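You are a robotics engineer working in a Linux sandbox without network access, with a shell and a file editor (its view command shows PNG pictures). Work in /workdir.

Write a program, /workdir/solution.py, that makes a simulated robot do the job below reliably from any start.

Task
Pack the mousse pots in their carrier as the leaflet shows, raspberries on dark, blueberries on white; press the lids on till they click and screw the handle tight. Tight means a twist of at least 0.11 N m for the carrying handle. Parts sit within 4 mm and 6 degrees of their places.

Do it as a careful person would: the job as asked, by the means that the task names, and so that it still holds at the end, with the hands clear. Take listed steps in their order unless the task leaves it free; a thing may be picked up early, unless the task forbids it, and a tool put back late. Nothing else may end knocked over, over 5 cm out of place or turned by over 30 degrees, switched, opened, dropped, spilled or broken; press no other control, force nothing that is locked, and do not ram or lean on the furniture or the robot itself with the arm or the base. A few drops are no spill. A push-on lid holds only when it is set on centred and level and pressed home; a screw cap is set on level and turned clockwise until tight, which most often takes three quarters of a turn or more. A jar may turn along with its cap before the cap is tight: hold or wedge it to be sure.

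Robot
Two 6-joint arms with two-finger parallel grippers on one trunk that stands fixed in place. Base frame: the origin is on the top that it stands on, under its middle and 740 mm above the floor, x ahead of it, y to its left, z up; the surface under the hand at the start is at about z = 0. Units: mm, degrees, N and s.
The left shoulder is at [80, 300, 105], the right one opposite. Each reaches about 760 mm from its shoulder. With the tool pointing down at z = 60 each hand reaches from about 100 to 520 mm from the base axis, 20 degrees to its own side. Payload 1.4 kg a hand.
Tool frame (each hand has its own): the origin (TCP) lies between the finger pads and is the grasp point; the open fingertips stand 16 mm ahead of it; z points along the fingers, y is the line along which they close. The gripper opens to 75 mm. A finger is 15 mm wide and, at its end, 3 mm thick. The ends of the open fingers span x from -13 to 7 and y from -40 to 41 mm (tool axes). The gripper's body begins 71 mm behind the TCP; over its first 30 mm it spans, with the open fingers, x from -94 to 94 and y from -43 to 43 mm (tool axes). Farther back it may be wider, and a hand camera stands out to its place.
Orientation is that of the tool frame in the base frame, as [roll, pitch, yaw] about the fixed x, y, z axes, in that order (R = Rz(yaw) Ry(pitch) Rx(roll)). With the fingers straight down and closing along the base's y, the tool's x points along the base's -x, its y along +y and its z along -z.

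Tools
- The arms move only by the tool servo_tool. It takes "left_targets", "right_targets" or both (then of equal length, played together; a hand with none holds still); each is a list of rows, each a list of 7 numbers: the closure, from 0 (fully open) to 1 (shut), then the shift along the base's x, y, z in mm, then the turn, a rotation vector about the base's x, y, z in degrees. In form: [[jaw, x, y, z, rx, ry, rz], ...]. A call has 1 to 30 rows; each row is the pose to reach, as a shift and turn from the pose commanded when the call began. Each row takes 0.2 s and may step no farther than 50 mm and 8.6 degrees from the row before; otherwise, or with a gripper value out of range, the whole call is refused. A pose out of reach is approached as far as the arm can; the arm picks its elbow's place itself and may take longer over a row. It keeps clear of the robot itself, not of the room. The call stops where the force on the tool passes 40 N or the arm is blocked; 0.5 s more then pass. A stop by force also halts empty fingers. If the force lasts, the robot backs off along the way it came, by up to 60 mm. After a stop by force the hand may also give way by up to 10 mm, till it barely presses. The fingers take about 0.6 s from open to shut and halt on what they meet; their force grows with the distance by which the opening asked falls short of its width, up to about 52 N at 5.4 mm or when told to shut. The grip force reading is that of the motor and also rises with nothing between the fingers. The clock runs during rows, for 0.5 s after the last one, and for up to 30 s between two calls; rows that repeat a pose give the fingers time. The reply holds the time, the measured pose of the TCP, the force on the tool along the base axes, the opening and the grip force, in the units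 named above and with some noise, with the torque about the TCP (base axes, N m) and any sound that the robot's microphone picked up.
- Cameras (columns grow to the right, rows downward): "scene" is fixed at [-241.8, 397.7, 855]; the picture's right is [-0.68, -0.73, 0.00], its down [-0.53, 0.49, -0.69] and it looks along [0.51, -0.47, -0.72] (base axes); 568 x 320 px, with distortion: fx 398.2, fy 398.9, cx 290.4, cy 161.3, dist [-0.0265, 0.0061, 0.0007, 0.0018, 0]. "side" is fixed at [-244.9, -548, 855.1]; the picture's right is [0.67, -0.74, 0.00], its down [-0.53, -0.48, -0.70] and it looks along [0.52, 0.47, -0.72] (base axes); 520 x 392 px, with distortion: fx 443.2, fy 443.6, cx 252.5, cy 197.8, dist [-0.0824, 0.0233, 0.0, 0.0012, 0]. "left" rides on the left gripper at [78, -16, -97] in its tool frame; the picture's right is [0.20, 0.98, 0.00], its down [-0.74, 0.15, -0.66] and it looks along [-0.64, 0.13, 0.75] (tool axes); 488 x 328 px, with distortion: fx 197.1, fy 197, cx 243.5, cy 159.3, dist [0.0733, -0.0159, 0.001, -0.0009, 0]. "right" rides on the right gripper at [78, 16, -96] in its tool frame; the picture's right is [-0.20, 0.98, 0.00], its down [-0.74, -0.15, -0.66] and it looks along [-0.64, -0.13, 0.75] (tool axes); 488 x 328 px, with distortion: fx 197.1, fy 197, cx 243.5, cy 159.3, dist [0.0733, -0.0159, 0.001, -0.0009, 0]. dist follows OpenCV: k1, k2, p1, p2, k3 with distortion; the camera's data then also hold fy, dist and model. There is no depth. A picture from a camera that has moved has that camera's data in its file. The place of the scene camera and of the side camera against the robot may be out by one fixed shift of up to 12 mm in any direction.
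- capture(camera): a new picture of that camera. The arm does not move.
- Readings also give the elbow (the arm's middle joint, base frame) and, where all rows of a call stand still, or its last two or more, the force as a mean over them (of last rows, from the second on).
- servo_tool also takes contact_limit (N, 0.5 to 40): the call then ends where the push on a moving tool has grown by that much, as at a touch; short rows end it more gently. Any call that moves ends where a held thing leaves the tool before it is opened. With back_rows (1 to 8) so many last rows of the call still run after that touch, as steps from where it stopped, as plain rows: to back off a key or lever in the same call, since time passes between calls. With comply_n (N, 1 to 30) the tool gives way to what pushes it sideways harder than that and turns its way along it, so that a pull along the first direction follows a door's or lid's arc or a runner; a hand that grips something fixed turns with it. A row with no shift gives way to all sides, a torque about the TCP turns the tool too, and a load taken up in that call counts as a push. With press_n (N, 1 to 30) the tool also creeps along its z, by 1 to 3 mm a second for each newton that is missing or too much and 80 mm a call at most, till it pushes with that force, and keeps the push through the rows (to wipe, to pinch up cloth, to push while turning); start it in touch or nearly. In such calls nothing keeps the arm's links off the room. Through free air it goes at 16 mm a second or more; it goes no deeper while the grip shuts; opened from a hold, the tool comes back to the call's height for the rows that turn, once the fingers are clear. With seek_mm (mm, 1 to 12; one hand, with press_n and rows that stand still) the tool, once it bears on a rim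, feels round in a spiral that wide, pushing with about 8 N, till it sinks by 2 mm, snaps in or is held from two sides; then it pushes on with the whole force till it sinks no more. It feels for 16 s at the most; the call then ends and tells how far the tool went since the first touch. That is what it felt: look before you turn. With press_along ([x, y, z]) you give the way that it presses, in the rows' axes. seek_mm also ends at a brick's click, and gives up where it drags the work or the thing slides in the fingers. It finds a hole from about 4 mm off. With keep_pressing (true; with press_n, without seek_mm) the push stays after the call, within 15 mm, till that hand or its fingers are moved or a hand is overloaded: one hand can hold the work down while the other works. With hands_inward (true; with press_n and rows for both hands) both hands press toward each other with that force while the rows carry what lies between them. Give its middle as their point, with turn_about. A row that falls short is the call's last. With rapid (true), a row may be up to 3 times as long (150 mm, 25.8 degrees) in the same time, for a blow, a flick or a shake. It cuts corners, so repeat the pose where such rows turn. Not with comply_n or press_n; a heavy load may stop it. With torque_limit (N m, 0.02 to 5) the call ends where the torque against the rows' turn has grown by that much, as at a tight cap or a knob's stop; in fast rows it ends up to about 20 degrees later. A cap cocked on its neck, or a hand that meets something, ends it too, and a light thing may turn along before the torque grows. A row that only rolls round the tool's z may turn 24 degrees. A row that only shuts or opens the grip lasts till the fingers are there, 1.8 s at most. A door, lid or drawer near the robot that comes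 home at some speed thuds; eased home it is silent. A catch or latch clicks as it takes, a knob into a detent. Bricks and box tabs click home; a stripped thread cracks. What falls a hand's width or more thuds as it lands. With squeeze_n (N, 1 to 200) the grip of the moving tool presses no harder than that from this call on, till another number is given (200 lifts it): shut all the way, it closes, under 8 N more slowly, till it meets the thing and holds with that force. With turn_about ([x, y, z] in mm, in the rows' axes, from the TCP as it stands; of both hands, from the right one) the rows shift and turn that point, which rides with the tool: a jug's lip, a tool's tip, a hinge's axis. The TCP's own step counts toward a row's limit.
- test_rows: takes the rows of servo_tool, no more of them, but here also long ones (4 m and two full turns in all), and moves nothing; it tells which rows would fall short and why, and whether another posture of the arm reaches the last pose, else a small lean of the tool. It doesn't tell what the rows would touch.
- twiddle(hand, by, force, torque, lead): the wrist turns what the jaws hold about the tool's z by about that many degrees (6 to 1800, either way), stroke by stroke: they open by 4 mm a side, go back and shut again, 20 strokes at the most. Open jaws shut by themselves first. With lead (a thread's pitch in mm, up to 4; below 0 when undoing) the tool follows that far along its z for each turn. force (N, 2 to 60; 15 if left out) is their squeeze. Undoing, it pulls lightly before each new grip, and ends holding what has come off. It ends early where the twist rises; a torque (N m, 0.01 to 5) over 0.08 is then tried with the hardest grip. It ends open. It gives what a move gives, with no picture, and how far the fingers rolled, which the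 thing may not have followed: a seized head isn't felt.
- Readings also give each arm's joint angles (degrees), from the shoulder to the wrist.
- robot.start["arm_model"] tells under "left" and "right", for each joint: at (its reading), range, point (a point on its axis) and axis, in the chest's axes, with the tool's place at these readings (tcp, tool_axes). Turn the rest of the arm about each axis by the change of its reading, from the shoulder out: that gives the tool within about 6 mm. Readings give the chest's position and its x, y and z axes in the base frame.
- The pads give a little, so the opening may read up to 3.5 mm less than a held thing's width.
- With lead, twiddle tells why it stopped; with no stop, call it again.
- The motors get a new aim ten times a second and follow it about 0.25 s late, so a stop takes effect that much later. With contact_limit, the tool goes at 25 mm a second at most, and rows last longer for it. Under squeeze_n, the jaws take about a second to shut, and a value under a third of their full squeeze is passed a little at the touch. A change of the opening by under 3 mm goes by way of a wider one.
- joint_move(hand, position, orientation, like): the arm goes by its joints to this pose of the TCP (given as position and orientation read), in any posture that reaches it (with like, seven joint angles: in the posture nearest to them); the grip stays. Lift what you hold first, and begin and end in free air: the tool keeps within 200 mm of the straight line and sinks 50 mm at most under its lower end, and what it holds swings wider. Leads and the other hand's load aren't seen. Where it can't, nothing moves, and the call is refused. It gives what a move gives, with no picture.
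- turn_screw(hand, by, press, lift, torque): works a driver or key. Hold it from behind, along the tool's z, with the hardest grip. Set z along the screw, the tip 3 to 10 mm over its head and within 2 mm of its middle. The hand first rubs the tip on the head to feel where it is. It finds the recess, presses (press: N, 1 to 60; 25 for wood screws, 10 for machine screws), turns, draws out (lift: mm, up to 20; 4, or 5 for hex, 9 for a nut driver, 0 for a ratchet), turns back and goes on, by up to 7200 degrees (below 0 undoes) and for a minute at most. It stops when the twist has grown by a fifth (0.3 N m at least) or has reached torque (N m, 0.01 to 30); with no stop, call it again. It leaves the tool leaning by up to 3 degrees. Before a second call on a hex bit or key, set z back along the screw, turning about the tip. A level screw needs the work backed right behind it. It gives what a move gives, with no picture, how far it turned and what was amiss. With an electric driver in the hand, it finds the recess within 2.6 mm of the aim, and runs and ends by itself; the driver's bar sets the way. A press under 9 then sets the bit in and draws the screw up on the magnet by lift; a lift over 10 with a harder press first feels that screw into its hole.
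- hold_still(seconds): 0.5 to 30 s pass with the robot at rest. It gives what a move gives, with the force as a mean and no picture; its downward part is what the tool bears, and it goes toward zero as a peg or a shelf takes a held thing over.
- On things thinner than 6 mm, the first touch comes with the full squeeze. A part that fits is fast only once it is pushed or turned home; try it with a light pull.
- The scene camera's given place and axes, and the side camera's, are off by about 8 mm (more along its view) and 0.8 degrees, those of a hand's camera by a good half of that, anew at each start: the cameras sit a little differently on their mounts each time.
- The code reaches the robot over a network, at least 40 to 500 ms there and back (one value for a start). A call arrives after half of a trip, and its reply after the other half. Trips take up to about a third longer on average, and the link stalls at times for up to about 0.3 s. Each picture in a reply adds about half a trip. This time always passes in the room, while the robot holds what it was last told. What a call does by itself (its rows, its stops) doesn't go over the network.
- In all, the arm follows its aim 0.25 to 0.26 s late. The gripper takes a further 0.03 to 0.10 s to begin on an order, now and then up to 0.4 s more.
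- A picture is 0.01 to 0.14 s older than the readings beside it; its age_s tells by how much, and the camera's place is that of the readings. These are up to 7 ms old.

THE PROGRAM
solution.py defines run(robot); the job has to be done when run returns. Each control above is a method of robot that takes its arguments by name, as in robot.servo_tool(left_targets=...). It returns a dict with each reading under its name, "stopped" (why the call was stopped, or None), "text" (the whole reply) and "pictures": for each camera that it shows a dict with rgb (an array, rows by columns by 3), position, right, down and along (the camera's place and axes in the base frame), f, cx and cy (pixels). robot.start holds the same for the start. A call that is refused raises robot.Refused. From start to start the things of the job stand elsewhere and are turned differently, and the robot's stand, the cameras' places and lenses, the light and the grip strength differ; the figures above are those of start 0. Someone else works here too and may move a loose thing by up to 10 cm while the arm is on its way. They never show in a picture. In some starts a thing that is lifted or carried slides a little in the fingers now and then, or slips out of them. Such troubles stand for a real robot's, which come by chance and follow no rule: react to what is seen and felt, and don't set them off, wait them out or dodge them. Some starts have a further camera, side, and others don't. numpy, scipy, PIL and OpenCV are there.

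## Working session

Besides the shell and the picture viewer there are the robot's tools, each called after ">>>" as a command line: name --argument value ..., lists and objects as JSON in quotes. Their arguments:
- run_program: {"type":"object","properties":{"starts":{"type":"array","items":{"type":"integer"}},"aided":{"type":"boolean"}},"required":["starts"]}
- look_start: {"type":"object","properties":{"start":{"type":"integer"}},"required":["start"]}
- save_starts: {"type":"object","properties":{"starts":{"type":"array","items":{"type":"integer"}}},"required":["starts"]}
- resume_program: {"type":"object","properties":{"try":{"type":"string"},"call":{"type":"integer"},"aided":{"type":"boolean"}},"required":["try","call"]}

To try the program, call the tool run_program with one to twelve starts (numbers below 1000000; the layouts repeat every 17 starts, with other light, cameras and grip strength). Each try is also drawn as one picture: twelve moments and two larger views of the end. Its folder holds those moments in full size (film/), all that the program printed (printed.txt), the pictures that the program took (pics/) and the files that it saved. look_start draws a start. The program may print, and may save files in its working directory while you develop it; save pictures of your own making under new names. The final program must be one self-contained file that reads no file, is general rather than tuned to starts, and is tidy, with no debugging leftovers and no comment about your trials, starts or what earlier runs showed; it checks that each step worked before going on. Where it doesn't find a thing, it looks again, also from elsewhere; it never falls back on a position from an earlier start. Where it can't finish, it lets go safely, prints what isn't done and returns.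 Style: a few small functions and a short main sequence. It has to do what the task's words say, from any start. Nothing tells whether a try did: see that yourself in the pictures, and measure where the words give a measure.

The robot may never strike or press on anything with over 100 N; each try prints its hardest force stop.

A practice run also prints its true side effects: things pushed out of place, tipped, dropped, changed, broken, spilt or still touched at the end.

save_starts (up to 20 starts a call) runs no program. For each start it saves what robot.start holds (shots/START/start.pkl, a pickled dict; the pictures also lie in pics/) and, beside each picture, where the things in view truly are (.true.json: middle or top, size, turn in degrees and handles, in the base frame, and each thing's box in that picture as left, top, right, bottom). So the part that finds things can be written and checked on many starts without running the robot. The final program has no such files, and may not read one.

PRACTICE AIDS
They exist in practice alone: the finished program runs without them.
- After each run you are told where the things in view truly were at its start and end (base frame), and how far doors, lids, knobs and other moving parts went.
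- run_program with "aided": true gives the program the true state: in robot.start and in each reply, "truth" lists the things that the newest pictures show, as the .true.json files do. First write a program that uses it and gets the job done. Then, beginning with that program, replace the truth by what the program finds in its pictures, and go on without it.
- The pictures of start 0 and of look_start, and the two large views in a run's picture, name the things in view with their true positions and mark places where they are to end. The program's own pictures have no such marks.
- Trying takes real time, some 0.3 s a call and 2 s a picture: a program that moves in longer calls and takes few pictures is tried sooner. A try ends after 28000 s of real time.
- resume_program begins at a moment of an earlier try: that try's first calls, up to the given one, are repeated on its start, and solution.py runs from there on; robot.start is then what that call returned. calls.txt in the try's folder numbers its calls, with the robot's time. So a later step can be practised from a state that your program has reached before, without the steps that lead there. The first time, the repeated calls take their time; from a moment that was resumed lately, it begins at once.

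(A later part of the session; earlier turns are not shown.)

>>> run_program --starts '[18,19,22,7,25,30,32,28,4,17]' --aided true

```text
start 18: the program ran to its end; ended at 3570 s after 2307 calls; force stops 0; side effects: none; picture: runs/034_start18/film.png
truly, at the start (base frame, mm): pot carrier middle [364.0, -29.0, 33.0], turned 93.0 degrees; dark mousse pot middle [431.0, 106.0, 44.0], turned -89.0 degrees; raspberry middle [327.0, 149.0, 25.0], turned 2.0 degrees; white mousse pot middle [495.0, 216.0, 44.0], turned 14.0 degrees; blueberry middle [235.0, 22.0, 24.0], turned 38.0 degrees; white mousse pot middle [401.0, 333.0, 35.0], turned -94.0 degrees; blueberry middle [302.0, 342.0, 9.0], turned 35.0 degrees; dark mousse pot middle [220.0, 299.0, 44.0], turned -67.0 degrees; raspberry middle [156.0, 6.0, 10.0], turned -138.0 degrees; dome lid middle [248.0, -354.0, 31.0], turned 88.0 degrees; dome lid middle [456.0, -202.0, 31.0], turned -13.0 degrees; dome lid middle [380.0, -259.0, 31.0], turned 92.0 degrees; dome lid middle [198.0, -63.0, 31.0], turned -23.0 degrees; carrying handle middle [390.0, -350.0, 72.0], turned 26.0 degrees; maple board middle [353.0, -65.0, 8.0], turned -89.0 degrees; mousse pot leaflet middle [631.0, -115.0, 133.0], turned -90.0 degrees
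truly, at the end (base frame, mm): pot carrier middle [364.0, -29.0, 33.0], turned 93.0 degrees; dark mousse pot middle [409.0, 24.0, 52.0], turned 113.0 degrees; white mousse pot middle [416.0, -76.0, 52.0], turned -22.0 degrees; white mousse pot middle [312.0, 18.0, 52.0], turned 172.0 degrees; blueberry middle [416.0, -76.0, 82.0], turned -18.0 degrees; dark mousse pot middle [317.0, -79.0, 52.0], turned -98.0 degrees; raspberry middle [318.0, -79.0, 83.0], turned -174.0 degrees; dome lid middle [317.0, -79.0, 89.0], turned 48.0 degrees; dome lid middle [312.0, 18.0, 89.0], turned 21.0 degrees; dome lid middle [409.0, 24.0, 89.0], turned -161.0 degrees; dome lid middle [416.0, -76.0, 89.0], turned -46.0 degrees; carrying handle middle [-24.0, -171.0, 16.0], turned -170.0 degrees
1 Trying DROP dark pot [415.  19.  74.]
1 the dark pot slipped out of the fingers.
2 Trying DROP dark pot [327. -48. 205.]
2 the dark pot slipped out of the fingers.
5 the raspberry is off its place.
5 the raspberry is off its place.
5 the raspberry is off its place.
7 Trying DROP blueberry [245.  21. 176.]
7 the blueberry slipped out of the fingers.
7 the blueberry is off its place.
7 the blueberry slipped out of the fingers.
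7 what looked like a blueberry is none.
8 the blueberry is off its place.
12 Trying DROP lid [ 320. -241.  186.]
12 the lid slipped out of the fingers.
13 Trying DROP handle [374. -69. 258.]
13 the handle slipped out of the fingers.
13 what looked like a handle is none.
13 a handle can't be found.
13 Stopped: GIVE UP handle
13 Traceback (most recent call last):
  File "solution.py", line 1605, in run
    retry(assemble, scene, arms)
    ~~~~~^^^^^^^^^^^^^^^^^^^^^^^
  File "solution.py", line 1570, in retry
    return step(*arguments)
  File "solution.py", line 1577, in assemble
    pack(scene, arms)
    ~~~~^^^^^^^^^^^^^
  File "solution.py", line 1480, in pack
    if thing.failures > 7: give_up(scene, thing); doubtful = []; continue  #D
                           ~~~~~~~^^^^^^^^^^^^^^
  File "solution.py", line 1706, in give_up
    if thing.kind=='handle': raise KeyError
                             ^^^^^^^^^^^^^^
KeyError

13 Stopped: . Not done: packing a handle, tightening the handle.

start 19: the program ran to its end; ended at 3258 s after 2206 calls; force stops 0; side effects: none; picture: runs/034_start19/film.png
truly, at the start (base frame, mm): pot carrier middle [235.0, -225.0, 33.0], turned 171.0 degrees; dark mousse pot middle [317.0, 129.0, 44.0], turned 83.0 degrees; raspberry middle [215.0, 31.0, 25.0], turned -115.0 degrees; white mousse pot middle [436.0, 299.0, 44.0], turned -44.0 degrees; blueberry middle [317.0, 258.0, 24.0], turned 3.0 degrees; white mousse pot middle [169.0, 257.0, 35.0], turned 38.0 degrees; blueberry middle [279.0, 345.0, 9.0], turned 45.0 degrees; dark mousse pot middle [141.0, 164.0, 26.0], turned 104.0 degrees; raspberry middle [494.0, -26.0, 25.0], turned 139.0 degrees; dome lid middle [203.0, -73.0, 31.0], turned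 107.0 degrees; dome lid middle [346.0, -428.0, 31.0], turned 173.0 degrees; dome lid middle [487.0, -105.0, 31.0], turned 145.0 degrees; dome lid middle [239.0, -396.0, 31.0], turned -159.0 degrees; carrying handle middle [453.0, -223.0, 72.0], turned -17.0 degrees; maple board middle [358.0, -70.0, 8.0], turned -90.0 degrees; mousse pot leaflet middle [642.0, -60.0, 133.0], turned -90.0 degrees
truly, at the end (base frame, mm): pot carrier middle [236.0, -225.0, 33.0], turned 171.0 degrees; dark mousse pot middle [194.0, -167.0, 52.0], turned 32.0 degrees; raspberry middle [193.0, -168.0, 83.0], turned -145.0 degrees; white mousse pot middle [178.0, -266.0, 52.0], turned 160.0 degrees; blueberry middle [291.0, -183.0, 82.0], turned -56.0 degrees; white mousse pot middle [291.0, -182.0, 52.0], turned 16.0 degrees; blueberry middle [178.0, -265.0, 82.0], turned 7.0 degrees; dark mousse pot middle [277.0, -281.0, 52.0], turned -174.0 degrees; raspberry middle [275.0, -281.0, 83.0], turned -173.0 degrees; dome lid middle [277.0, -281.0, 89.0], turned 56.0 degrees; dome lid middle [178.0, -266.0, 89.0], turned -164.0 degrees; dome lid middle [194.0, -167.0, 89.0], turned 159.0 degrees; dome lid middle [291.0, -182.0, 89.0], turned -126.0 degrees; carrying handle middle [221.0, -294.0, 47.0], turned -12.0 degrees
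3 Trying DROP white pot [332. -19. 199.]
3 the white pot slipped out of the fingers.
4 Trying DROP white pot [260. 204. 261.]
4 the white pot slipped out of the fingers.
6 Trying DROP raspberry [ 414. -170.  212.]
6 the raspberry slipped out of the fingers.
10 Trying DROP lid [ 262. -366.  175.]
10 the lid slipped out of the fingers.
13 Trying DROP handle [ 236. -226.  169.]
13 the handle slipped out of the fingers.
13 what looked like a handle is none.
13 what looked like a handle is none.
13 what looked like a handle is none.
13 what looked like a handle is none.
13 a handle can't be found.
13 Stopped: GIVE UP handle
13 Traceback (most recent call last):
  File "solution.py", line 1605, in run
    retry(assemble, scene, arms)
    ~~~~~^^^^^^^^^^^^^^^^^^^^^^^
  File "solution.py", line 1570, in retry
    return step(*arguments)
  File "solution.py", line 1577, in assemble
    pack(scene, arms)
    ~~~~^^^^^^^^^^^^^
  File "solution.py", line 1480, in pack
    if thing.failures > 7: give_up(scene, thing); doubtful = []; continue  #D
                           ~~~~~~~^^^^^^^^^^^^^^
  File "solution.py", line 1706, in give_up
    if thing.kind=='handle': raise KeyError
                             ^^^^^^^^^^^^^^
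KeyError

13 Stopped: . Not done: packing a handle, tightening the handle.

start 22: the program ran to its end; ended at 3473 s after 2411 calls; force stops 0; side effects: mp pot1 was dropped, not set down; mp handle was dropped, not set down; mp pot2 was dropped, not set down; picture: runs/034_start22/film.png
truly, at the start (base frame, mm): pot carrier middle [229.0, 226.0, 33.0], turned -99.0 degrees; dark mousse pot middle [474.0, 367.0, 44.0], turned -50.0 degrees; raspberry middle [274.0, 532.0, 25.0], turned -116.0 degrees; white mousse pot middle [201.0, 401.0, 44.0], turned -108.0 degrees; blueberry middle [452.0, 582.0, 24.0], turned 124.0 degrees; white mousse pot middle [196.0, 677.0, 26.0], turned -168.0 degrees; blueberry middle [154.0, 511.0, 9.0], turned 79.0 degrees; dark mousse pot middle [391.0, 363.0, 44.0], turned -169.0 degrees; raspberry middle [355.0, 292.0, 25.0], turned 166.0 degrees; dome lid middle [481.0, 240.0, 31.0], turned -4.0 degrees; dome lid middle [373.0, -58.0, 31.0], turned 139.0 degrees; dome lid middle [556.0, -39.0, 16.0], turned 113.0 degrees; dome lid middle [179.0, -18.0, 26.0], turned 58.0 degrees; carrying handle middle [490.0, 59.0, 72.0], turned 81.0 degrees; maple board middle [353.0, 240.0, 8.0], turned -90.0 degrees; mousse pot leaflet middle [633.0, 241.0, 133.0], turned -89.0 degrees
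truly, at the end (base frame, mm): pot carrier middle [229.0, 226.0, 33.0], turned -99.0 degrees; dark mousse pot middle [173.0, 184.0, 52.0], turned -93.0 degrees; raspberry middle [173.0, 185.0, 83.0], turned 108.0 degrees; white mousse pot middle [189.0, 282.0, 52.0], turned 12.0 degrees; blueberry middle [189.0, 283.0, 82.0], turned 15.0 degrees; white mousse pot middle [271.0, 169.0, 52.0], turned 28.0 degrees; blueberry middle [271.0, 169.0, 82.0], turned -10.0 degrees; dark mousse pot middle [284.0, 267.0, 52.0], turned 169.0 degrees; raspberry middle [285.0, 268.0, 83.0], turned 154.0 degrees; dome lid middle [173.0, 184.0, 89.0], turned -34.0 degrees; dome lid middle [284.0, 267.0, 89.0], turned 179.0 degrees; dome lid middle [189.0, 282.0, 89.0], turned -129.0 degrees; dome lid middle [271.0, 169.0, 89.0], turned 70.0 degrees; carrying handle middle [356.0, 505.0, 31.0], turned 118.0 degrees
3 Trying DROP white pot [196. 384. 196.]
3 the white pot slipped out of the fingers.
4 Trying DROP white pot [384. 493. 208.]
4 the white pot slipped out of the fingers.
4 the white pot slipped out of the fingers.
4 the white pot slipped out of the fingers.
6 the raspberry is off its place.
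7 what looked like a blueberry is none.
7 Trying DROP blueberry [183. 283. 104.]
7 the blueberry slipped out of the fingers.
9 Trying DROP lid [375.  70.  37.]
9 the lid slipped out of the fingers.
13 Trying DROP handle [226. 227. 155.]
13 the handle slipped out of the fingers.
13 Trying DROP handle [364. 377. 180.]
13 the handle slipped out of the fingers.
13 the carrier is not where it was.
13 the carrier is not where it was.
13 the carrier is not where it was.
13 the carrier is not where it was.
13 the carrier is not where it was.
13 the carrier is not where it was.
13 Stopped: GIVE UP handle
13 Traceback (most recent call last):
  File "solution.py", line 1605, in run
    retry(assemble, scene, arms)
    ~~~~~^^^^^^^^^^^^^^^^^^^^^^^
  File "solution.py", line 1570, in retry
    return step(*arguments)
  File "solution.py", line 1577, in assemble
    pack(scene, arms)
    ~~~~^^^^^^^^^^^^^
  File "solution.py", line 1480, in pack
    if thing.failures > 7: give_up(scene, thing); doubtful = []; continue  #D
                           ~~~~~~~^^^^^^^^^^^^^^
  File "solution.py", line 1706, in give_up
    if thing.kind=='handle': raise KeyError
                             ^^^^^^^^^^^^^^
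KeyError

13 Stopped: . Not done: packing a handle, tightening the handle.

start 7: the program ran to its end; ended at 2200 s after 1626 calls; force stops 0; side effects: none; picture: runs/034_start7/film.png
truly, at the start (base frame, mm): pot carrier middle [268.0, -106.0, 33.0], turned 101.0 degrees; dark mousse pot middle [342.0, 110.0, 44.0], turned -150.0 degrees; white mousse pot middle [329.0, 289.0, 44.0], turned 150.0 degrees; blueberry middle [303.0, 37.0, 24.0], turned -15.0 degrees; white mousse pot middle [226.0, 35.0, 44.0], turned 178.0 degrees; blueberry middle [480.0, 272.0, 24.0], turned -157.0 degrees; dark mousse pot middle [221.0, 349.0, 29.0], turned 167.0 degrees; raspberry middle [347.0, 210.0, 25.0], turned -149.0 degrees; dome lid middle [541.0, -330.0, 24.0], turned -72.0 degrees; dome lid middle [373.0, -424.0, 31.0], turned -70.0 degrees; dome lid middle [428.0, -52.0, 31.0], turned 101.0 degrees; dome lid middle [479.0, -150.0, 31.0], turned 126.0 degrees; carrying handle middle [334.0, -337.0, 72.0], turned -160.0 degrees; maple board middle [354.0, -75.0, 8.0], turned -89.0 degrees; mousse pot leaflet middle [640.0, -60.0, 133.0], turned -90.0 degrees
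truly, at the end (base frame, mm): pot carrier middle [266.0, -107.0, 33.0], turned 101.0 degrees; dark mousse pot middle [227.0, -165.0, 52.0], turned -171.0 degrees; raspberry middle [226.0, -165.0, 83.0], turned 128.0 degrees; white mousse pot middle [323.0, -146.0, 52.0], turned 94.0 degrees; blueberry middle [208.0, -69.0, 82.0], turned -35.0 degrees; white mousse pot middle [208.0, -69.0, 52.0], turned 168.0 degrees; blueberry middle [322.0, -145.0, 82.0], turned -94.0 degrees; dark mousse pot middle [306.0, -50.0, 52.0], turned 77.0 degrees; dome lid middle [306.0, -50.0, 89.0], turned -41.0 degrees; dome lid middle [227.0, -165.0, 89.0], turned -30.0 degrees; dome lid middle [323.0, -146.0, 89.0], turned 56.0 degrees; dome lid middle [208.0, -69.0, 89.0], turned -136.0 degrees; carrying handle middle [266.0, -107.0, 96.0], turned -125.0 degrees
2 Trying DROP dark pot [346.  60. 202.]
2 the dark pot slipped out of the fingers.
4 Trying DROP white pot [ 328. -148.   92.]
4 the white pot slipped out of the fingers.
6 Trying DROP raspberry [496. 150. 180.]
6 the raspberry slipped out of the fingers.
8 the blueberry is off its place.
9 the lid is no longer where it was.
10 Trying DROP lid [ 325. -146.   95.]
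10 the lid slipped out of the fingers.
12 what looked like a lid is none.
13 Trying DROP handle [ 269. -107.  168.]
13 the handle slipped out of the fingers.
13 Trying DROP handle [ 361. -316.  135.]
13 the handle slipped out of the fingers.
14 DONE

start 25: the program ran to its end; ended at 3453 s after 2386 calls; force stops 0; side effects: mp pot0 was dropped, not set down; mp handle was dropped, not set down; mp pot1 was dropped, not set down; picture: runs/034_start25/film.png
truly, at the start (base frame, mm): pot carrier middle [330.0, -92.0, 33.0], turned -87.0 degrees; dark mousse pot middle [392.0, 200.0, 44.0], turned 44.0 degrees; raspberry middle [341.0, 104.0, 25.0], turned -50.0 degrees; white mousse pot middle [559.0, 209.0, 26.0], turned 92.0 degrees; blueberry middle [203.0, 8.0, 24.0], turned 172.0 degrees; white mousse pot middle [219.0, 241.0, 44.0], turned -109.0 degrees; blueberry middle [353.0, 297.0, 10.0], turned 6.0 degrees; dark mousse pot middle [164.0, -87.0, 29.0], turned -138.0 degrees; raspberry middle [332.0, -242.0, 25.0], turned -51.0 degrees; dome lid middle [480.0, -245.0, 31.0], turned 7.0 degrees; dome lid middle [251.0, -335.0, 31.0], turned -55.0 degrees; dome lid middle [266.0, -234.0, 31.0], turned -22.0 degrees; dome lid middle [180.0, -225.0, 25.0], turned -7.0 degrees; carrying handle middle [510.0, -371.0, 72.0], turned 152.0 degrees; maple board middle [350.0, -91.0, 8.0], turned -87.0 degrees; mousse pot leaflet middle [652.0, -130.0, 133.0], turned -90.0 degrees
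truly, at the end (base frame, mm): pot carrier middle [331.0, -92.0, 33.0], turned -87.0 degrees; dark mousse pot middle [377.0, -39.0, 52.0], turned -63.0 degrees; raspberry middle [285.0, -143.0, 83.0], turned -69.0 degrees; white mousse pot middle [280.0, -45.0, 52.0], turned 111.0 degrees; blueberry middle [281.0, -43.0, 82.0], turned 55.0 degrees; white mousse pot middle [382.0, -138.0, 52.0], turned -145.0 degrees; blueberry middle [382.0, -139.0, 82.0], turned -147.0 degrees; dark mousse pot middle [284.0, -143.0, 52.0], turned -168.0 degrees; raspberry middle [377.0, -39.0, 83.0], turned 5.0 degrees; dome lid middle [280.0, -45.0, 89.0], turned 109.0 degrees; dome lid middle [377.0, -39.0, 89.0], turned 5.0 degrees; dome lid middle [382.0, -138.0, 89.0], turned -16.0 degrees; dome lid middle [284.0, -143.0, 89.0], turned 5.0 degrees; carrying handle middle [331.0, -92.0, 96.0], turned -14.0 degrees
1 Trying DROP dark pot [379. -38. 196.]
1 the dark pot slipped out of the fingers.
3 the fingers missed the white pot.
3 Trying DROP white pot [264. 119. 192.]
3 the white pot slipped out of the fingers.
5 Trying DROP raspberry [ 354. -199.  184.]
5 the raspberry slipped out of the fingers.
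7 the blueberry is off its place.
7 the blueberry is off its place.
8 the blueberry is off its place.
12 Trying DROP lid [ 282. -144.  165.]
12 the lid slipped out of the fingers.
13 Trying DROP handle [ 373. -127.  257.]
13 the handle slipped out of the fingers.
13 the handle slipped out of the fingers.
13 Trying DROP handle [490. -10.  58.]
13 the handle slipped out of the fingers.
13 a pose is beyond the right arm's reach.
14 DONE

start 30: the program ran to its end; ended at 3899 s after 5282 calls; force stops 0; side effects: none; picture: runs/034_start30/film.png
truly, at the start (base frame, mm): pot carrier middle [395.0, -89.0, 33.0], turned -166.0 degrees; dark mousse pot middle [227.0, 302.0, 29.0], turned 86.0 degrees; raspberry middle [226.0, 66.0, 25.0], turned -166.0 degrees; white mousse pot middle [166.0, 229.0, 29.0], turned -91.0 degrees; blueberry middle [202.0, -180.0, 24.0], turned -129.0 degrees; white mousse pot middle [383.0, 231.0, 44.0], turned 87.0 degrees; blueberry middle [341.0, 116.0, 24.0], turned 108.0 degrees; dark mousse pot middle [305.0, 298.0, 29.0], turned -6.0 degrees; raspberry middle [211.0, -75.0, 25.0], turned -31.0 degrees; dome lid middle [179.0, -386.0, 26.0], turned 75.0 degrees; dome lid middle [245.0, -282.0, 31.0], turned 5.0 degrees; dome lid middle [459.0, -383.0, 31.0], turned 7.0 degrees; dome lid middle [354.0, -293.0, 31.0], turned 176.0 degrees; carrying handle middle [291.0, -469.0, 72.0], turned 52.0 degrees; maple board middle [353.0, -110.0, 8.0], turned -90.0 degrees; mousse pot leaflet middle [629.0, -94.0, 133.0], turned -91.0 degrees
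truly, at the end (base frame, mm): pot carrier middle [395.0, -89.0, 33.0], turned -166.0 degrees; dark mousse pot middle [335.0, -52.0, 52.0], turned 132.0 degrees; raspberry middle [335.0, -53.0, 83.0], turned 167.0 degrees; white mousse pot middle [123.0, 274.0, 29.0], turned -173.0 degrees; blueberry middle [359.0, -148.0, 82.0], turned -136.0 degrees; white mousse pot middle [359.0, -148.0, 52.0], turned 46.0 degrees; blueberry middle [433.0, -30.0, 32.0], turned 80.0 degrees; dark mousse pot middle [455.0, -126.0, 52.0], turned -23.0 degrees; raspberry middle [454.0, -125.0, 83.0], turned -44.0 degrees; dome lid middle [178.0, -386.0, 26.0], turned 75.0 degrees; dome lid middle [245.0, -282.0, 31.0], turned 5.0 degrees; dome lid middle [227.0, -159.0, 31.0], turned -3.0 degrees; dome lid middle [354.0, -293.0, 31.0], turned 176.0 degrees; carrying handle middle [291.0, -469.0, 72.0], turned 52.0 degrees
2 Trying DROP dark pot [228. 301. 192.]
2 the dark pot slipped out of the fingers.
3 Trying DROP white pot [195. 211. 198.]
3 the white pot slipped out of the fingers.
3 there is no way to grip the white pot.
3 there is no way to grip the white pot.
3 there is no way to grip the white pot.
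3 there is no way to grip the white pot.
3 there is no way to grip the white pot.
3 there is no way to grip the white pot.
3 there is no way to grip the white pot.
3 Stopped: GIVE UP white pot
5 Trying DROP raspberry [ 453. -128.  109.]
5 the raspberry slipped out of the fingers.
7 the blueberry is off its place.
7 what looked like a blueberry is none.
7 what looked like a blueberry is none.
7 what looked like a blueberry is none.
7 what looked like a blueberry is none.
7 the left arm touches something.
7 what looked like a blueberry is none.
7 what looked like a blueberry is none.
7 Stopped: GIVE UP blueberry
9 the lid is off its place.
9 the lid is off its place.
9 Traceback (most recent call last):
  File "solution.py", line 1605, in run
    retry(assemble, scene, arms)
    ~~~~~^^^^^^^^^^^^^^^^^^^^^^^
  File "solution.py", line 1570, in retry
    return step(*arguments)
  File "solution.py", line 1577, in assemble
    pack(scene, arms)
    ~~~~^^^^^^^^^^^^^
  File "solution.py", line 1490, in pack
    bring(scene, arms, thing, may_pack=not doubtful)
    ~~~~~^^^^^^^^^^^^^^^^^^^^^^^^^^^^^^^^^^^^^^^^^^^
  File "solution.py", line 1465, in bring
    insert(scene, move)
    ~~~~~~^^^^^^^^^^^^^
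  File "solution.py", line 1354, in insert
    view = arm.look()
  File "solution.py", line 1658, in look
    if time.time()-T0>CAP*60: raise KeyError('CAP')
                              ^^^^^^^^^^^^^^^^^^^^^
KeyError: 'CAP'

9 Stopped: 'CAP'. Not done: packing a lid, packing a lid, packing a lid, packing a lid, packing a handle, tightening the handle.

start 32: the program ran to its end; ended at 2990 s after 1995 calls; force stops 0; side effects: mp pot1 was dropped, not set down; mp handle was dropped, not set down; picture: runs/034_start32/film.png
truly, at the start (base frame, mm): pot carrier middle [333.0, 39.0, 33.0], turned -90.0 degrees; dark mousse pot middle [214.0, 440.0, 35.0], turned 72.0 degrees; raspberry middle [498.0, 144.0, 25.0], turned 170.0 degrees; white mousse pot middle [168.0, 228.0, 29.0], turned 0.0 degrees; blueberry middle [370.0, 190.0, 24.0], turned -127.0 degrees; white mousse pot middle [385.0, 395.0, 44.0], turned -103.0 degrees; blueberry middle [529.0, 279.0, 9.0], turned -148.0 degrees; dark mousse pot middle [158.0, 315.0, 29.0], turned 70.0 degrees; raspberry middle [313.0, 443.0, 10.0], turned 118.0 degrees; dome lid middle [415.0, -304.0, 31.0], turned -161.0 degrees; dome lid middle [349.0, -181.0, 31.0], turned -166.0 degrees; dome lid middle [196.0, 60.0, 31.0], turned 91.0 degrees; dome lid middle [502.0, -268.0, 31.0], turned 18.0 degrees; carrying handle middle [165.0, -120.0, 57.0], turned 27.0 degrees; maple board middle [353.0, 39.0, 8.0], turned -90.0 degrees; mousse pot leaflet middle [630.0, 34.0, 133.0], turned -90.0 degrees
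truly, at the end (base frame, mm): pot carrier middle [332.0, 42.0, 33.0], turned -91.0 degrees; dark mousse pot middle [382.0, 90.0, 52.0], turned -18.0 degrees; raspberry middle [281.0, -5.0, 83.0], turned 120.0 degrees; white mousse pot middle [283.0, 92.0, 52.0], turned -2.0 degrees; blueberry middle [284.0, 91.0, 82.0], turned 133.0 degrees; white mousse pot middle [381.0, -7.0, 52.0], turned 140.0 degrees; blueberry middle [381.0, -8.0, 82.0], turned -179.0 degrees; dark mousse pot middle [282.0, -6.0, 52.0], turned 4.0 degrees; raspberry middle [383.0, 91.0, 83.0], turned 105.0 degrees; dome lid middle [381.0, -7.0, 89.0], turned -124.0 degrees; dome lid middle [282.0, -6.0, 89.0], turned -100.0 degrees; dome lid middle [382.0, 90.0, 89.0], turned 108.0 degrees; dome lid middle [283.0, 92.0, 89.0], turned 43.0 degrees; carrying handle middle [332.0, 42.0, 96.0], turned -38.0 degrees
2 the dark pot is no longer where it was.
3 Trying DROP white pot [286.  88. 196.]
3 the white pot slipped out of the fingers.
4 Trying DROP white pot [383. -12.  85.]
4 the white pot slipped out of the fingers.
5 Trying DROP raspberry [309. 442. 166.]
5 the raspberry slipped out of the fingers.
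5 the raspberry is off its place.
5 the raspberry is off its place.
7 the blueberry is off its place.
12 Trying DROP lid [283. -10. 115.]
12 the lid slipped out of the fingers.
13 Trying DROP handle [291. -22. 256.]
13 the handle slipped out of the fingers.
13 Trying DROP handle [ 274. -174.  181.]
13 the handle slipped out of the fingers.
14 DONE

start 28: the program ran to its end; ended at 2461 s after 1705 calls; force stops 0; side effects: none; picture: runs/034_start28/film.png
truly, at the start (base frame, mm): pot carrier middle [214.0, -72.0, 33.0], turned 153.0 degrees; dark mousse pot middle [353.0, 129.0, 44.0], turned 134.0 degrees; raspberry middle [500.0, 140.0, 25.0], turned -105.0 degrees; white mousse pot middle [444.0, 49.0, 44.0], turned 52.0 degrees; blueberry middle [361.0, 29.0, 24.0], turned -77.0 degrees; white mousse pot middle [385.0, 304.0, 44.0], turned -62.0 degrees; blueberry middle [264.0, 335.0, 9.0], turned -111.0 degrees; dark mousse pot middle [392.0, -41.0, 44.0], turned -150.0 degrees; raspberry middle [146.0, 120.0, 10.0], turned -90.0 degrees; dome lid middle [259.0, -405.0, 31.0], turned -37.0 degrees; dome lid middle [473.0, -216.0, 31.0], turned 42.0 degrees; dome lid middle [379.0, -260.0, 31.0], turned -135.0 degrees; dome lid middle [492.0, -125.0, 31.0], turned 148.0 degrees; carrying handle middle [335.0, -365.0, 31.0], turned -152.0 degrees; maple board middle [353.0, -60.0, 8.0], turned -90.0 degrees; mousse pot leaflet middle [640.0, -60.0, 133.0], turned -90.0 degrees
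truly, at the end (base frame, mm): pot carrier middle [213.0, -71.0, 33.0], turned 153.0 degrees; dark mousse pot middle [191.0, -4.0, 52.0], turned 75.0 degrees; raspberry middle [234.0, -138.0, 83.0], turned -152.0 degrees; white mousse pot middle [278.0, -49.0, 52.0], turned 44.0 degrees; blueberry middle [145.0, -93.0, 82.0], turned -106.0 degrees; white mousse pot middle [146.0, -93.0, 52.0], turned -138.0 degrees; blueberry middle [278.0, -50.0, 82.0], turned 174.0 degrees; dark mousse pot middle [234.0, -138.0, 52.0], turned -138.0 degrees; raspberry middle [192.0, -5.0, 83.0], turned -161.0 degrees; dome lid middle [146.0, -93.0, 89.0], turned -37.0 degrees; dome lid middle [278.0, -49.0, 89.0], turned 76.0 degrees; dome lid middle [191.0, -4.0, 89.0], turned -72.0 degrees; dome lid middle [234.0, -138.0, 89.0], turned 177.0 degrees; carrying handle middle [213.0, -71.0, 96.0], turned -131.0 degrees
1 Trying DROP dark pot [192.  -4. 167.]
1 the dark pot slipped out of the fingers.
4 Trying DROP white pot [280. -50. 118.]
4 the white pot slipped out of the fingers.
5 Trying DROP raspberry [278.  78.  43.]
5 the raspberry slipped out of the fingers.
5 the raspberry is off its place.
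8 the blueberry is off its place.
9 Trying DROP lid [144. -95. 132.]
9 the lid slipped out of the fingers.
13 Trying DROP handle [ 448. -323.  135.]
13 the handle slipped out of the fingers.
14 DONE

start 4: the program ran to its end; ended at 665 s after 305 calls; force stops 0; side effects: none; picture: runs/034_start4/film.png
truly, at the start (base frame, mm): pot carrier middle [409.0, -57.0, 33.0], turned -101.0 degrees; dark mousse pot middle [486.0, -212.0, 44.0], turned -176.0 degrees; raspberry middle [263.0, 19.0, 25.0], turned 86.0 degrees; white mousse pot middle [467.0, 120.0, 44.0], turned 113.0 degrees; blueberry middle [494.0, 210.0, 24.0], turned -177.0 degrees; white mousse pot middle [379.0, 287.0, 44.0], turned 130.0 degrees; blueberry middle [197.0, 164.0, 24.0], turned -97.0 degrees; dark mousse pot middle [289.0, 99.0, 44.0], turned 29.0 degrees; raspberry middle [273.0, -101.0, 25.0], turned -63.0 degrees; dome lid middle [267.0, -323.0, 31.0], turned 30.0 degrees; dome lid middle [558.0, -337.0, 16.0], turned -2.0 degrees; dome lid middle [242.0, -408.0, 31.0], turned 29.0 degrees; dome lid middle [195.0, -69.0, 31.0], turned -143.0 degrees; carrying handle middle [475.0, -383.0, 72.0], turned 119.0 degrees; maple board middle [353.0, -60.0, 8.0], turned -90.0 degrees; mousse pot leaflet middle [633.0, -23.0, 133.0], turned -91.0 degrees
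truly, at the end (base frame, mm): pot carrier middle [409.0, -57.0, 33.0], turned -101.0 degrees; dark mousse pot middle [526.0, -121.0, 36.0], turned 136.0 degrees; raspberry middle [263.0, 19.0, 25.0], turned 86.0 degrees; white mousse pot middle [467.0, 120.0, 44.0], turned 113.0 degrees; blueberry middle [494.0, 210.0, 24.0], turned -177.0 degrees; white mousse pot middle [379.0, 287.0, 44.0], turned 130.0 degrees; blueberry middle [197.0, 164.0, 24.0], turned -97.0 degrees; dark mousse pot middle [466.0, -18.0, 52.0], turned 8.0 degrees; raspberry middle [273.0, -101.0, 25.0], turned -63.0 degrees; dome lid middle [267.0, -323.0, 31.0], turned 30.0 degrees; dome lid middle [558.0, -337.0, 16.0], turned -2.0 degrees; dome lid middle [242.0, -408.0, 31.0], turned 29.0 degrees; dome lid middle [195.0, -69.0, 31.0], turned -143.0 degrees; carrying handle middle [475.0, -383.0, 72.0], turned 119.0 degrees; maple board middle [353.0, -60.0, 8.0], turned -90.0 degrees
ft arm finds no clear way.
8 the left arm finds no clear way.
8 the left arm finds no clear way.
8 the left arm finds no clear way.
8 the left arm finds no clear way.
8 Stopped: GIVE UP blueberry
9 the left arm finds no clear way.
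9 the left arm finds no clear way.
9 the left arm finds no clear way.
9 the left arm finds no clear way.
9 the left arm finds no clear way.
9 the left arm finds no clear way.
9 the left arm finds no clear way.
9 the left arm finds no clear way.
9 Stopped: GIVE UP lid
10 the left arm finds no clear way.
10 the left arm finds no clear way.
10 the left arm finds no clear way.
10 the left arm finds no clear way.
10 the left arm finds no clear way.
10 the left arm finds no clear way.
10 the left arm finds no clear way.
10 the left arm finds no clear way.
10 Stopped: GIVE UP lid
11 the left arm finds no clear way.
11 the left arm finds no clear way.
11 the left arm finds no clear way.
11 the left arm finds no clear way.
11 the left arm finds no clear way.
11 the left arm finds no clear way.
11 the left arm finds no clear way.
11 the left arm finds no clear way.
11 Stopped: GIVE UP lid
12 the left arm finds no clear way.
12 the left arm finds no clear way.
12 the left arm finds no clear way.
12 the left arm finds no clear way.
12 the left arm finds no clear way.
12 the left arm finds no clear way.
12 the left arm finds no clear way.
12 the left arm finds no clear way.
12 Stopped: GIVE UP lid
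13 the left arm finds no clear way.
13 the left arm finds no clear way.
13 the left arm finds no clear way.
13 the left arm finds no clear way.
13 the left arm finds no clear way.
13 the left arm finds no clear way.
13 the left arm finds no clear way.
13 the left arm finds no clear way.
13 Stopped: GIVE UP handle
13 Traceback (most recent call last):
  File "solution.py", line 1605, in run
    retry(assemble, scene, arms)
    ~~~~~^^^^^^^^^^^^^^^^^^^^^^^
  File "solution.py", line 1570, in retry
    return step(*arguments)
  File "solution.py", line 1577, in assemble
    pack(scene, arms)
    ~~~~^^^^^^^^^^^^^
  File "solution.py", line 1480, in pack
    if thing.failures > 7: give_up(scene, thing); doubtful = []; continue  #D
                           ~~~~~~~^^^^^^^^^^^^^^
  File "solution.py", line 1706, in give_up
    if thing.kind=='handle': raise KeyError
                             ^^^^^^^^^^^^^^
KeyError

13 Stopped: . Not done: packing a handle, tightening the handle.
13 the left arm finds no clear way.
13 the left arm finds no clear way.

start 17: the program ran to its end; ended at 4511 s after 2632 calls; force stops 0; side effects: none; picture: runs/034_start17/film.png
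truly, at the start (base frame, mm): pot carrier middle [220.0, -115.0, 33.0], turned -113.0 degrees; dark mousse pot middle [443.0, 116.0, 44.0], turned -54.0 degrees; raspberry middle [386.0, 242.0, 25.0], turned -23.0 degrees; white mousse pot middle [115.0, 149.0, 26.0], turned 85.0 degrees; blueberry middle [317.0, 284.0, 24.0], turned 116.0 degrees; white mousse pot middle [329.0, 169.0, 44.0], turned -59.0 degrees; blueberry middle [242.0, 190.0, 24.0], turned 178.0 degrees; dark mousse pot middle [397.0, -59.0, 44.0], turned -4.0 degrees; raspberry middle [490.0, -177.0, 25.0], turned -174.0 degrees; dome lid middle [490.0, -263.0, 31.0], turned -108.0 degrees; dome lid middle [483.0, -110.0, 31.0], turned 54.0 degrees; dome lid middle [499.0, -414.0, 31.0], turned 30.0 degrees; dome lid middle [287.0, -381.0, 31.0], turned -133.0 degrees; carrying handle middle [378.0, -309.0, 73.0], turned 62.0 degrees; maple board middle [351.0, -76.0, 8.0], turned -89.0 degrees; mousse pot leaflet middle [637.0, -50.0, 133.0], turned -90.0 degrees
truly, at the end (base frame, mm): pot carrier middle [220.0, -114.0, 33.0], turned -113.0 degrees; dark mousse pot middle [218.0, 83.0, 44.0], turned -53.0 degrees; raspberry middle [156.0, -141.0, 83.0], turned -87.0 degrees; white mousse pot middle [194.0, -51.0, 52.0], turned -165.0 degrees; blueberry middle [246.0, -179.0, 82.0], turned 43.0 degrees; white mousse pot middle [246.0, -177.0, 52.0], turned 40.0 degrees; blueberry middle [194.0, -51.0, 82.0], turned 56.0 degrees; dark mousse pot middle [155.0, -141.0, 52.0], turned 129.0 degrees; raspberry middle [212.0, 82.0, 75.0], turned -157.0 degrees; dome lid middle [218.0, 83.0, 81.0], turned -23.0 degrees; dome lid middle [482.0, -108.0, 31.0], turned 49.0 degrees; dome lid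 middle [194.0, -51.0, 89.0], turned 83.0 degrees; dome lid middle [246.0, -177.0, 89.0], turned -136.0 degrees; carrying handle middle [376.0, -306.0, 72.0], turned 63.0 degrees
2 Trying DROP dark pot [ 156. -138.   87.]
2 the dark pot slipped out of the fingers.
3 the fingers missed the white pot.
4 Trying DROP white pot [341.  18. 214.]
4 the white pot slipped out of the fingers.
7 Trying DROP blueberry [194. -48.  94.]
7 the blueberry slipped out of the fingers.
7 the blueberry is off its place.
11 Trying DROP lid [283. -90.  89.]
11 the lid slipped out of the fingers.
11 the raspberry is off its place.
11 a raspberry can't be found.
11 Stopped: GIVE UP raspberry
11 what looked like a lid is none.
11 what looked like a lid is none.
11 what looked like a lid is none.
11 what looked like a lid is none.
11 what looked like a lid is none.
11 what looked like a lid is none.
11 what looked like a lid is none.
11 Stopped: GIVE UP lid
12 the lid slipped out of the fingers.
12 the dark pot is off its place.
12 Traceback (most recent call last):
  File "solution.py", line 1605, in run
    retry(assemble, scene, arms)
    ~~~~~^^^^^^^^^^^^^^^^^^^^^^^
  File "solution.py", line 1570, in retry
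    return step(*arguments)
  File "solution.py", line 1577, in assemble
    pack(scene, arms)
    ~~~~^^^^^^^^^^^^^
  File "solution.py", line 1490, in pack
    bring(scene, arms, thing, may_pack=not doubtful)
    ~~~~~^^^^^^^^^^^^^^^^^^^^^^^^^^^^^^^^^^^^^^^^^^^
  File "solution.py", line 1459, in bring
    inspect(scene, arms, thing)
    ~~~~~~~^^^^^^^^^^^^^^^^^^^^
  File "solution.py", line 1255, in inspect
    views += close_view(arms, thing, views)
             ~~~~~~~~~~^^^^^^^^^^^^^^^^^^^^
  File "solution.py", line 1239, in close_view
    return look_at(arms, thing.middle, top + 35, before, thing)
  File "solution.py", line 1126, in look_at
    return [arm.look(thing)]
            ~~~~~~~~^^^^^^^
  F
12 Stopped: 'CAP'. Not done: packing a dark pot, packing a lid, packing a handle, tightening the handle.
```

```bash
cd /workdir && cp good_033.py solution.py && ls && wc -l n/*.py
```

```text
calls.pkl
cl
data.pkl
fin
final.py
final_033.py
final_before_tidy.py
good_033.py
lg
log.txt
mk
n
n_bak_0830
n_bak_1150
n_bak_1510
n_bak_1835
n_bak_1945
pics
rs
runs
shots
solution.py
src
start0
tools
v
  120 n/a_geo.py
  211 n/b_vis.py
  287 n/c_arm.py
  357 n/f_see.py
   80 n/g_cal.py
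  151 n/h_plan.py
  408 n/i_do.py
   71 n/x_aid.py
 1685 total
```

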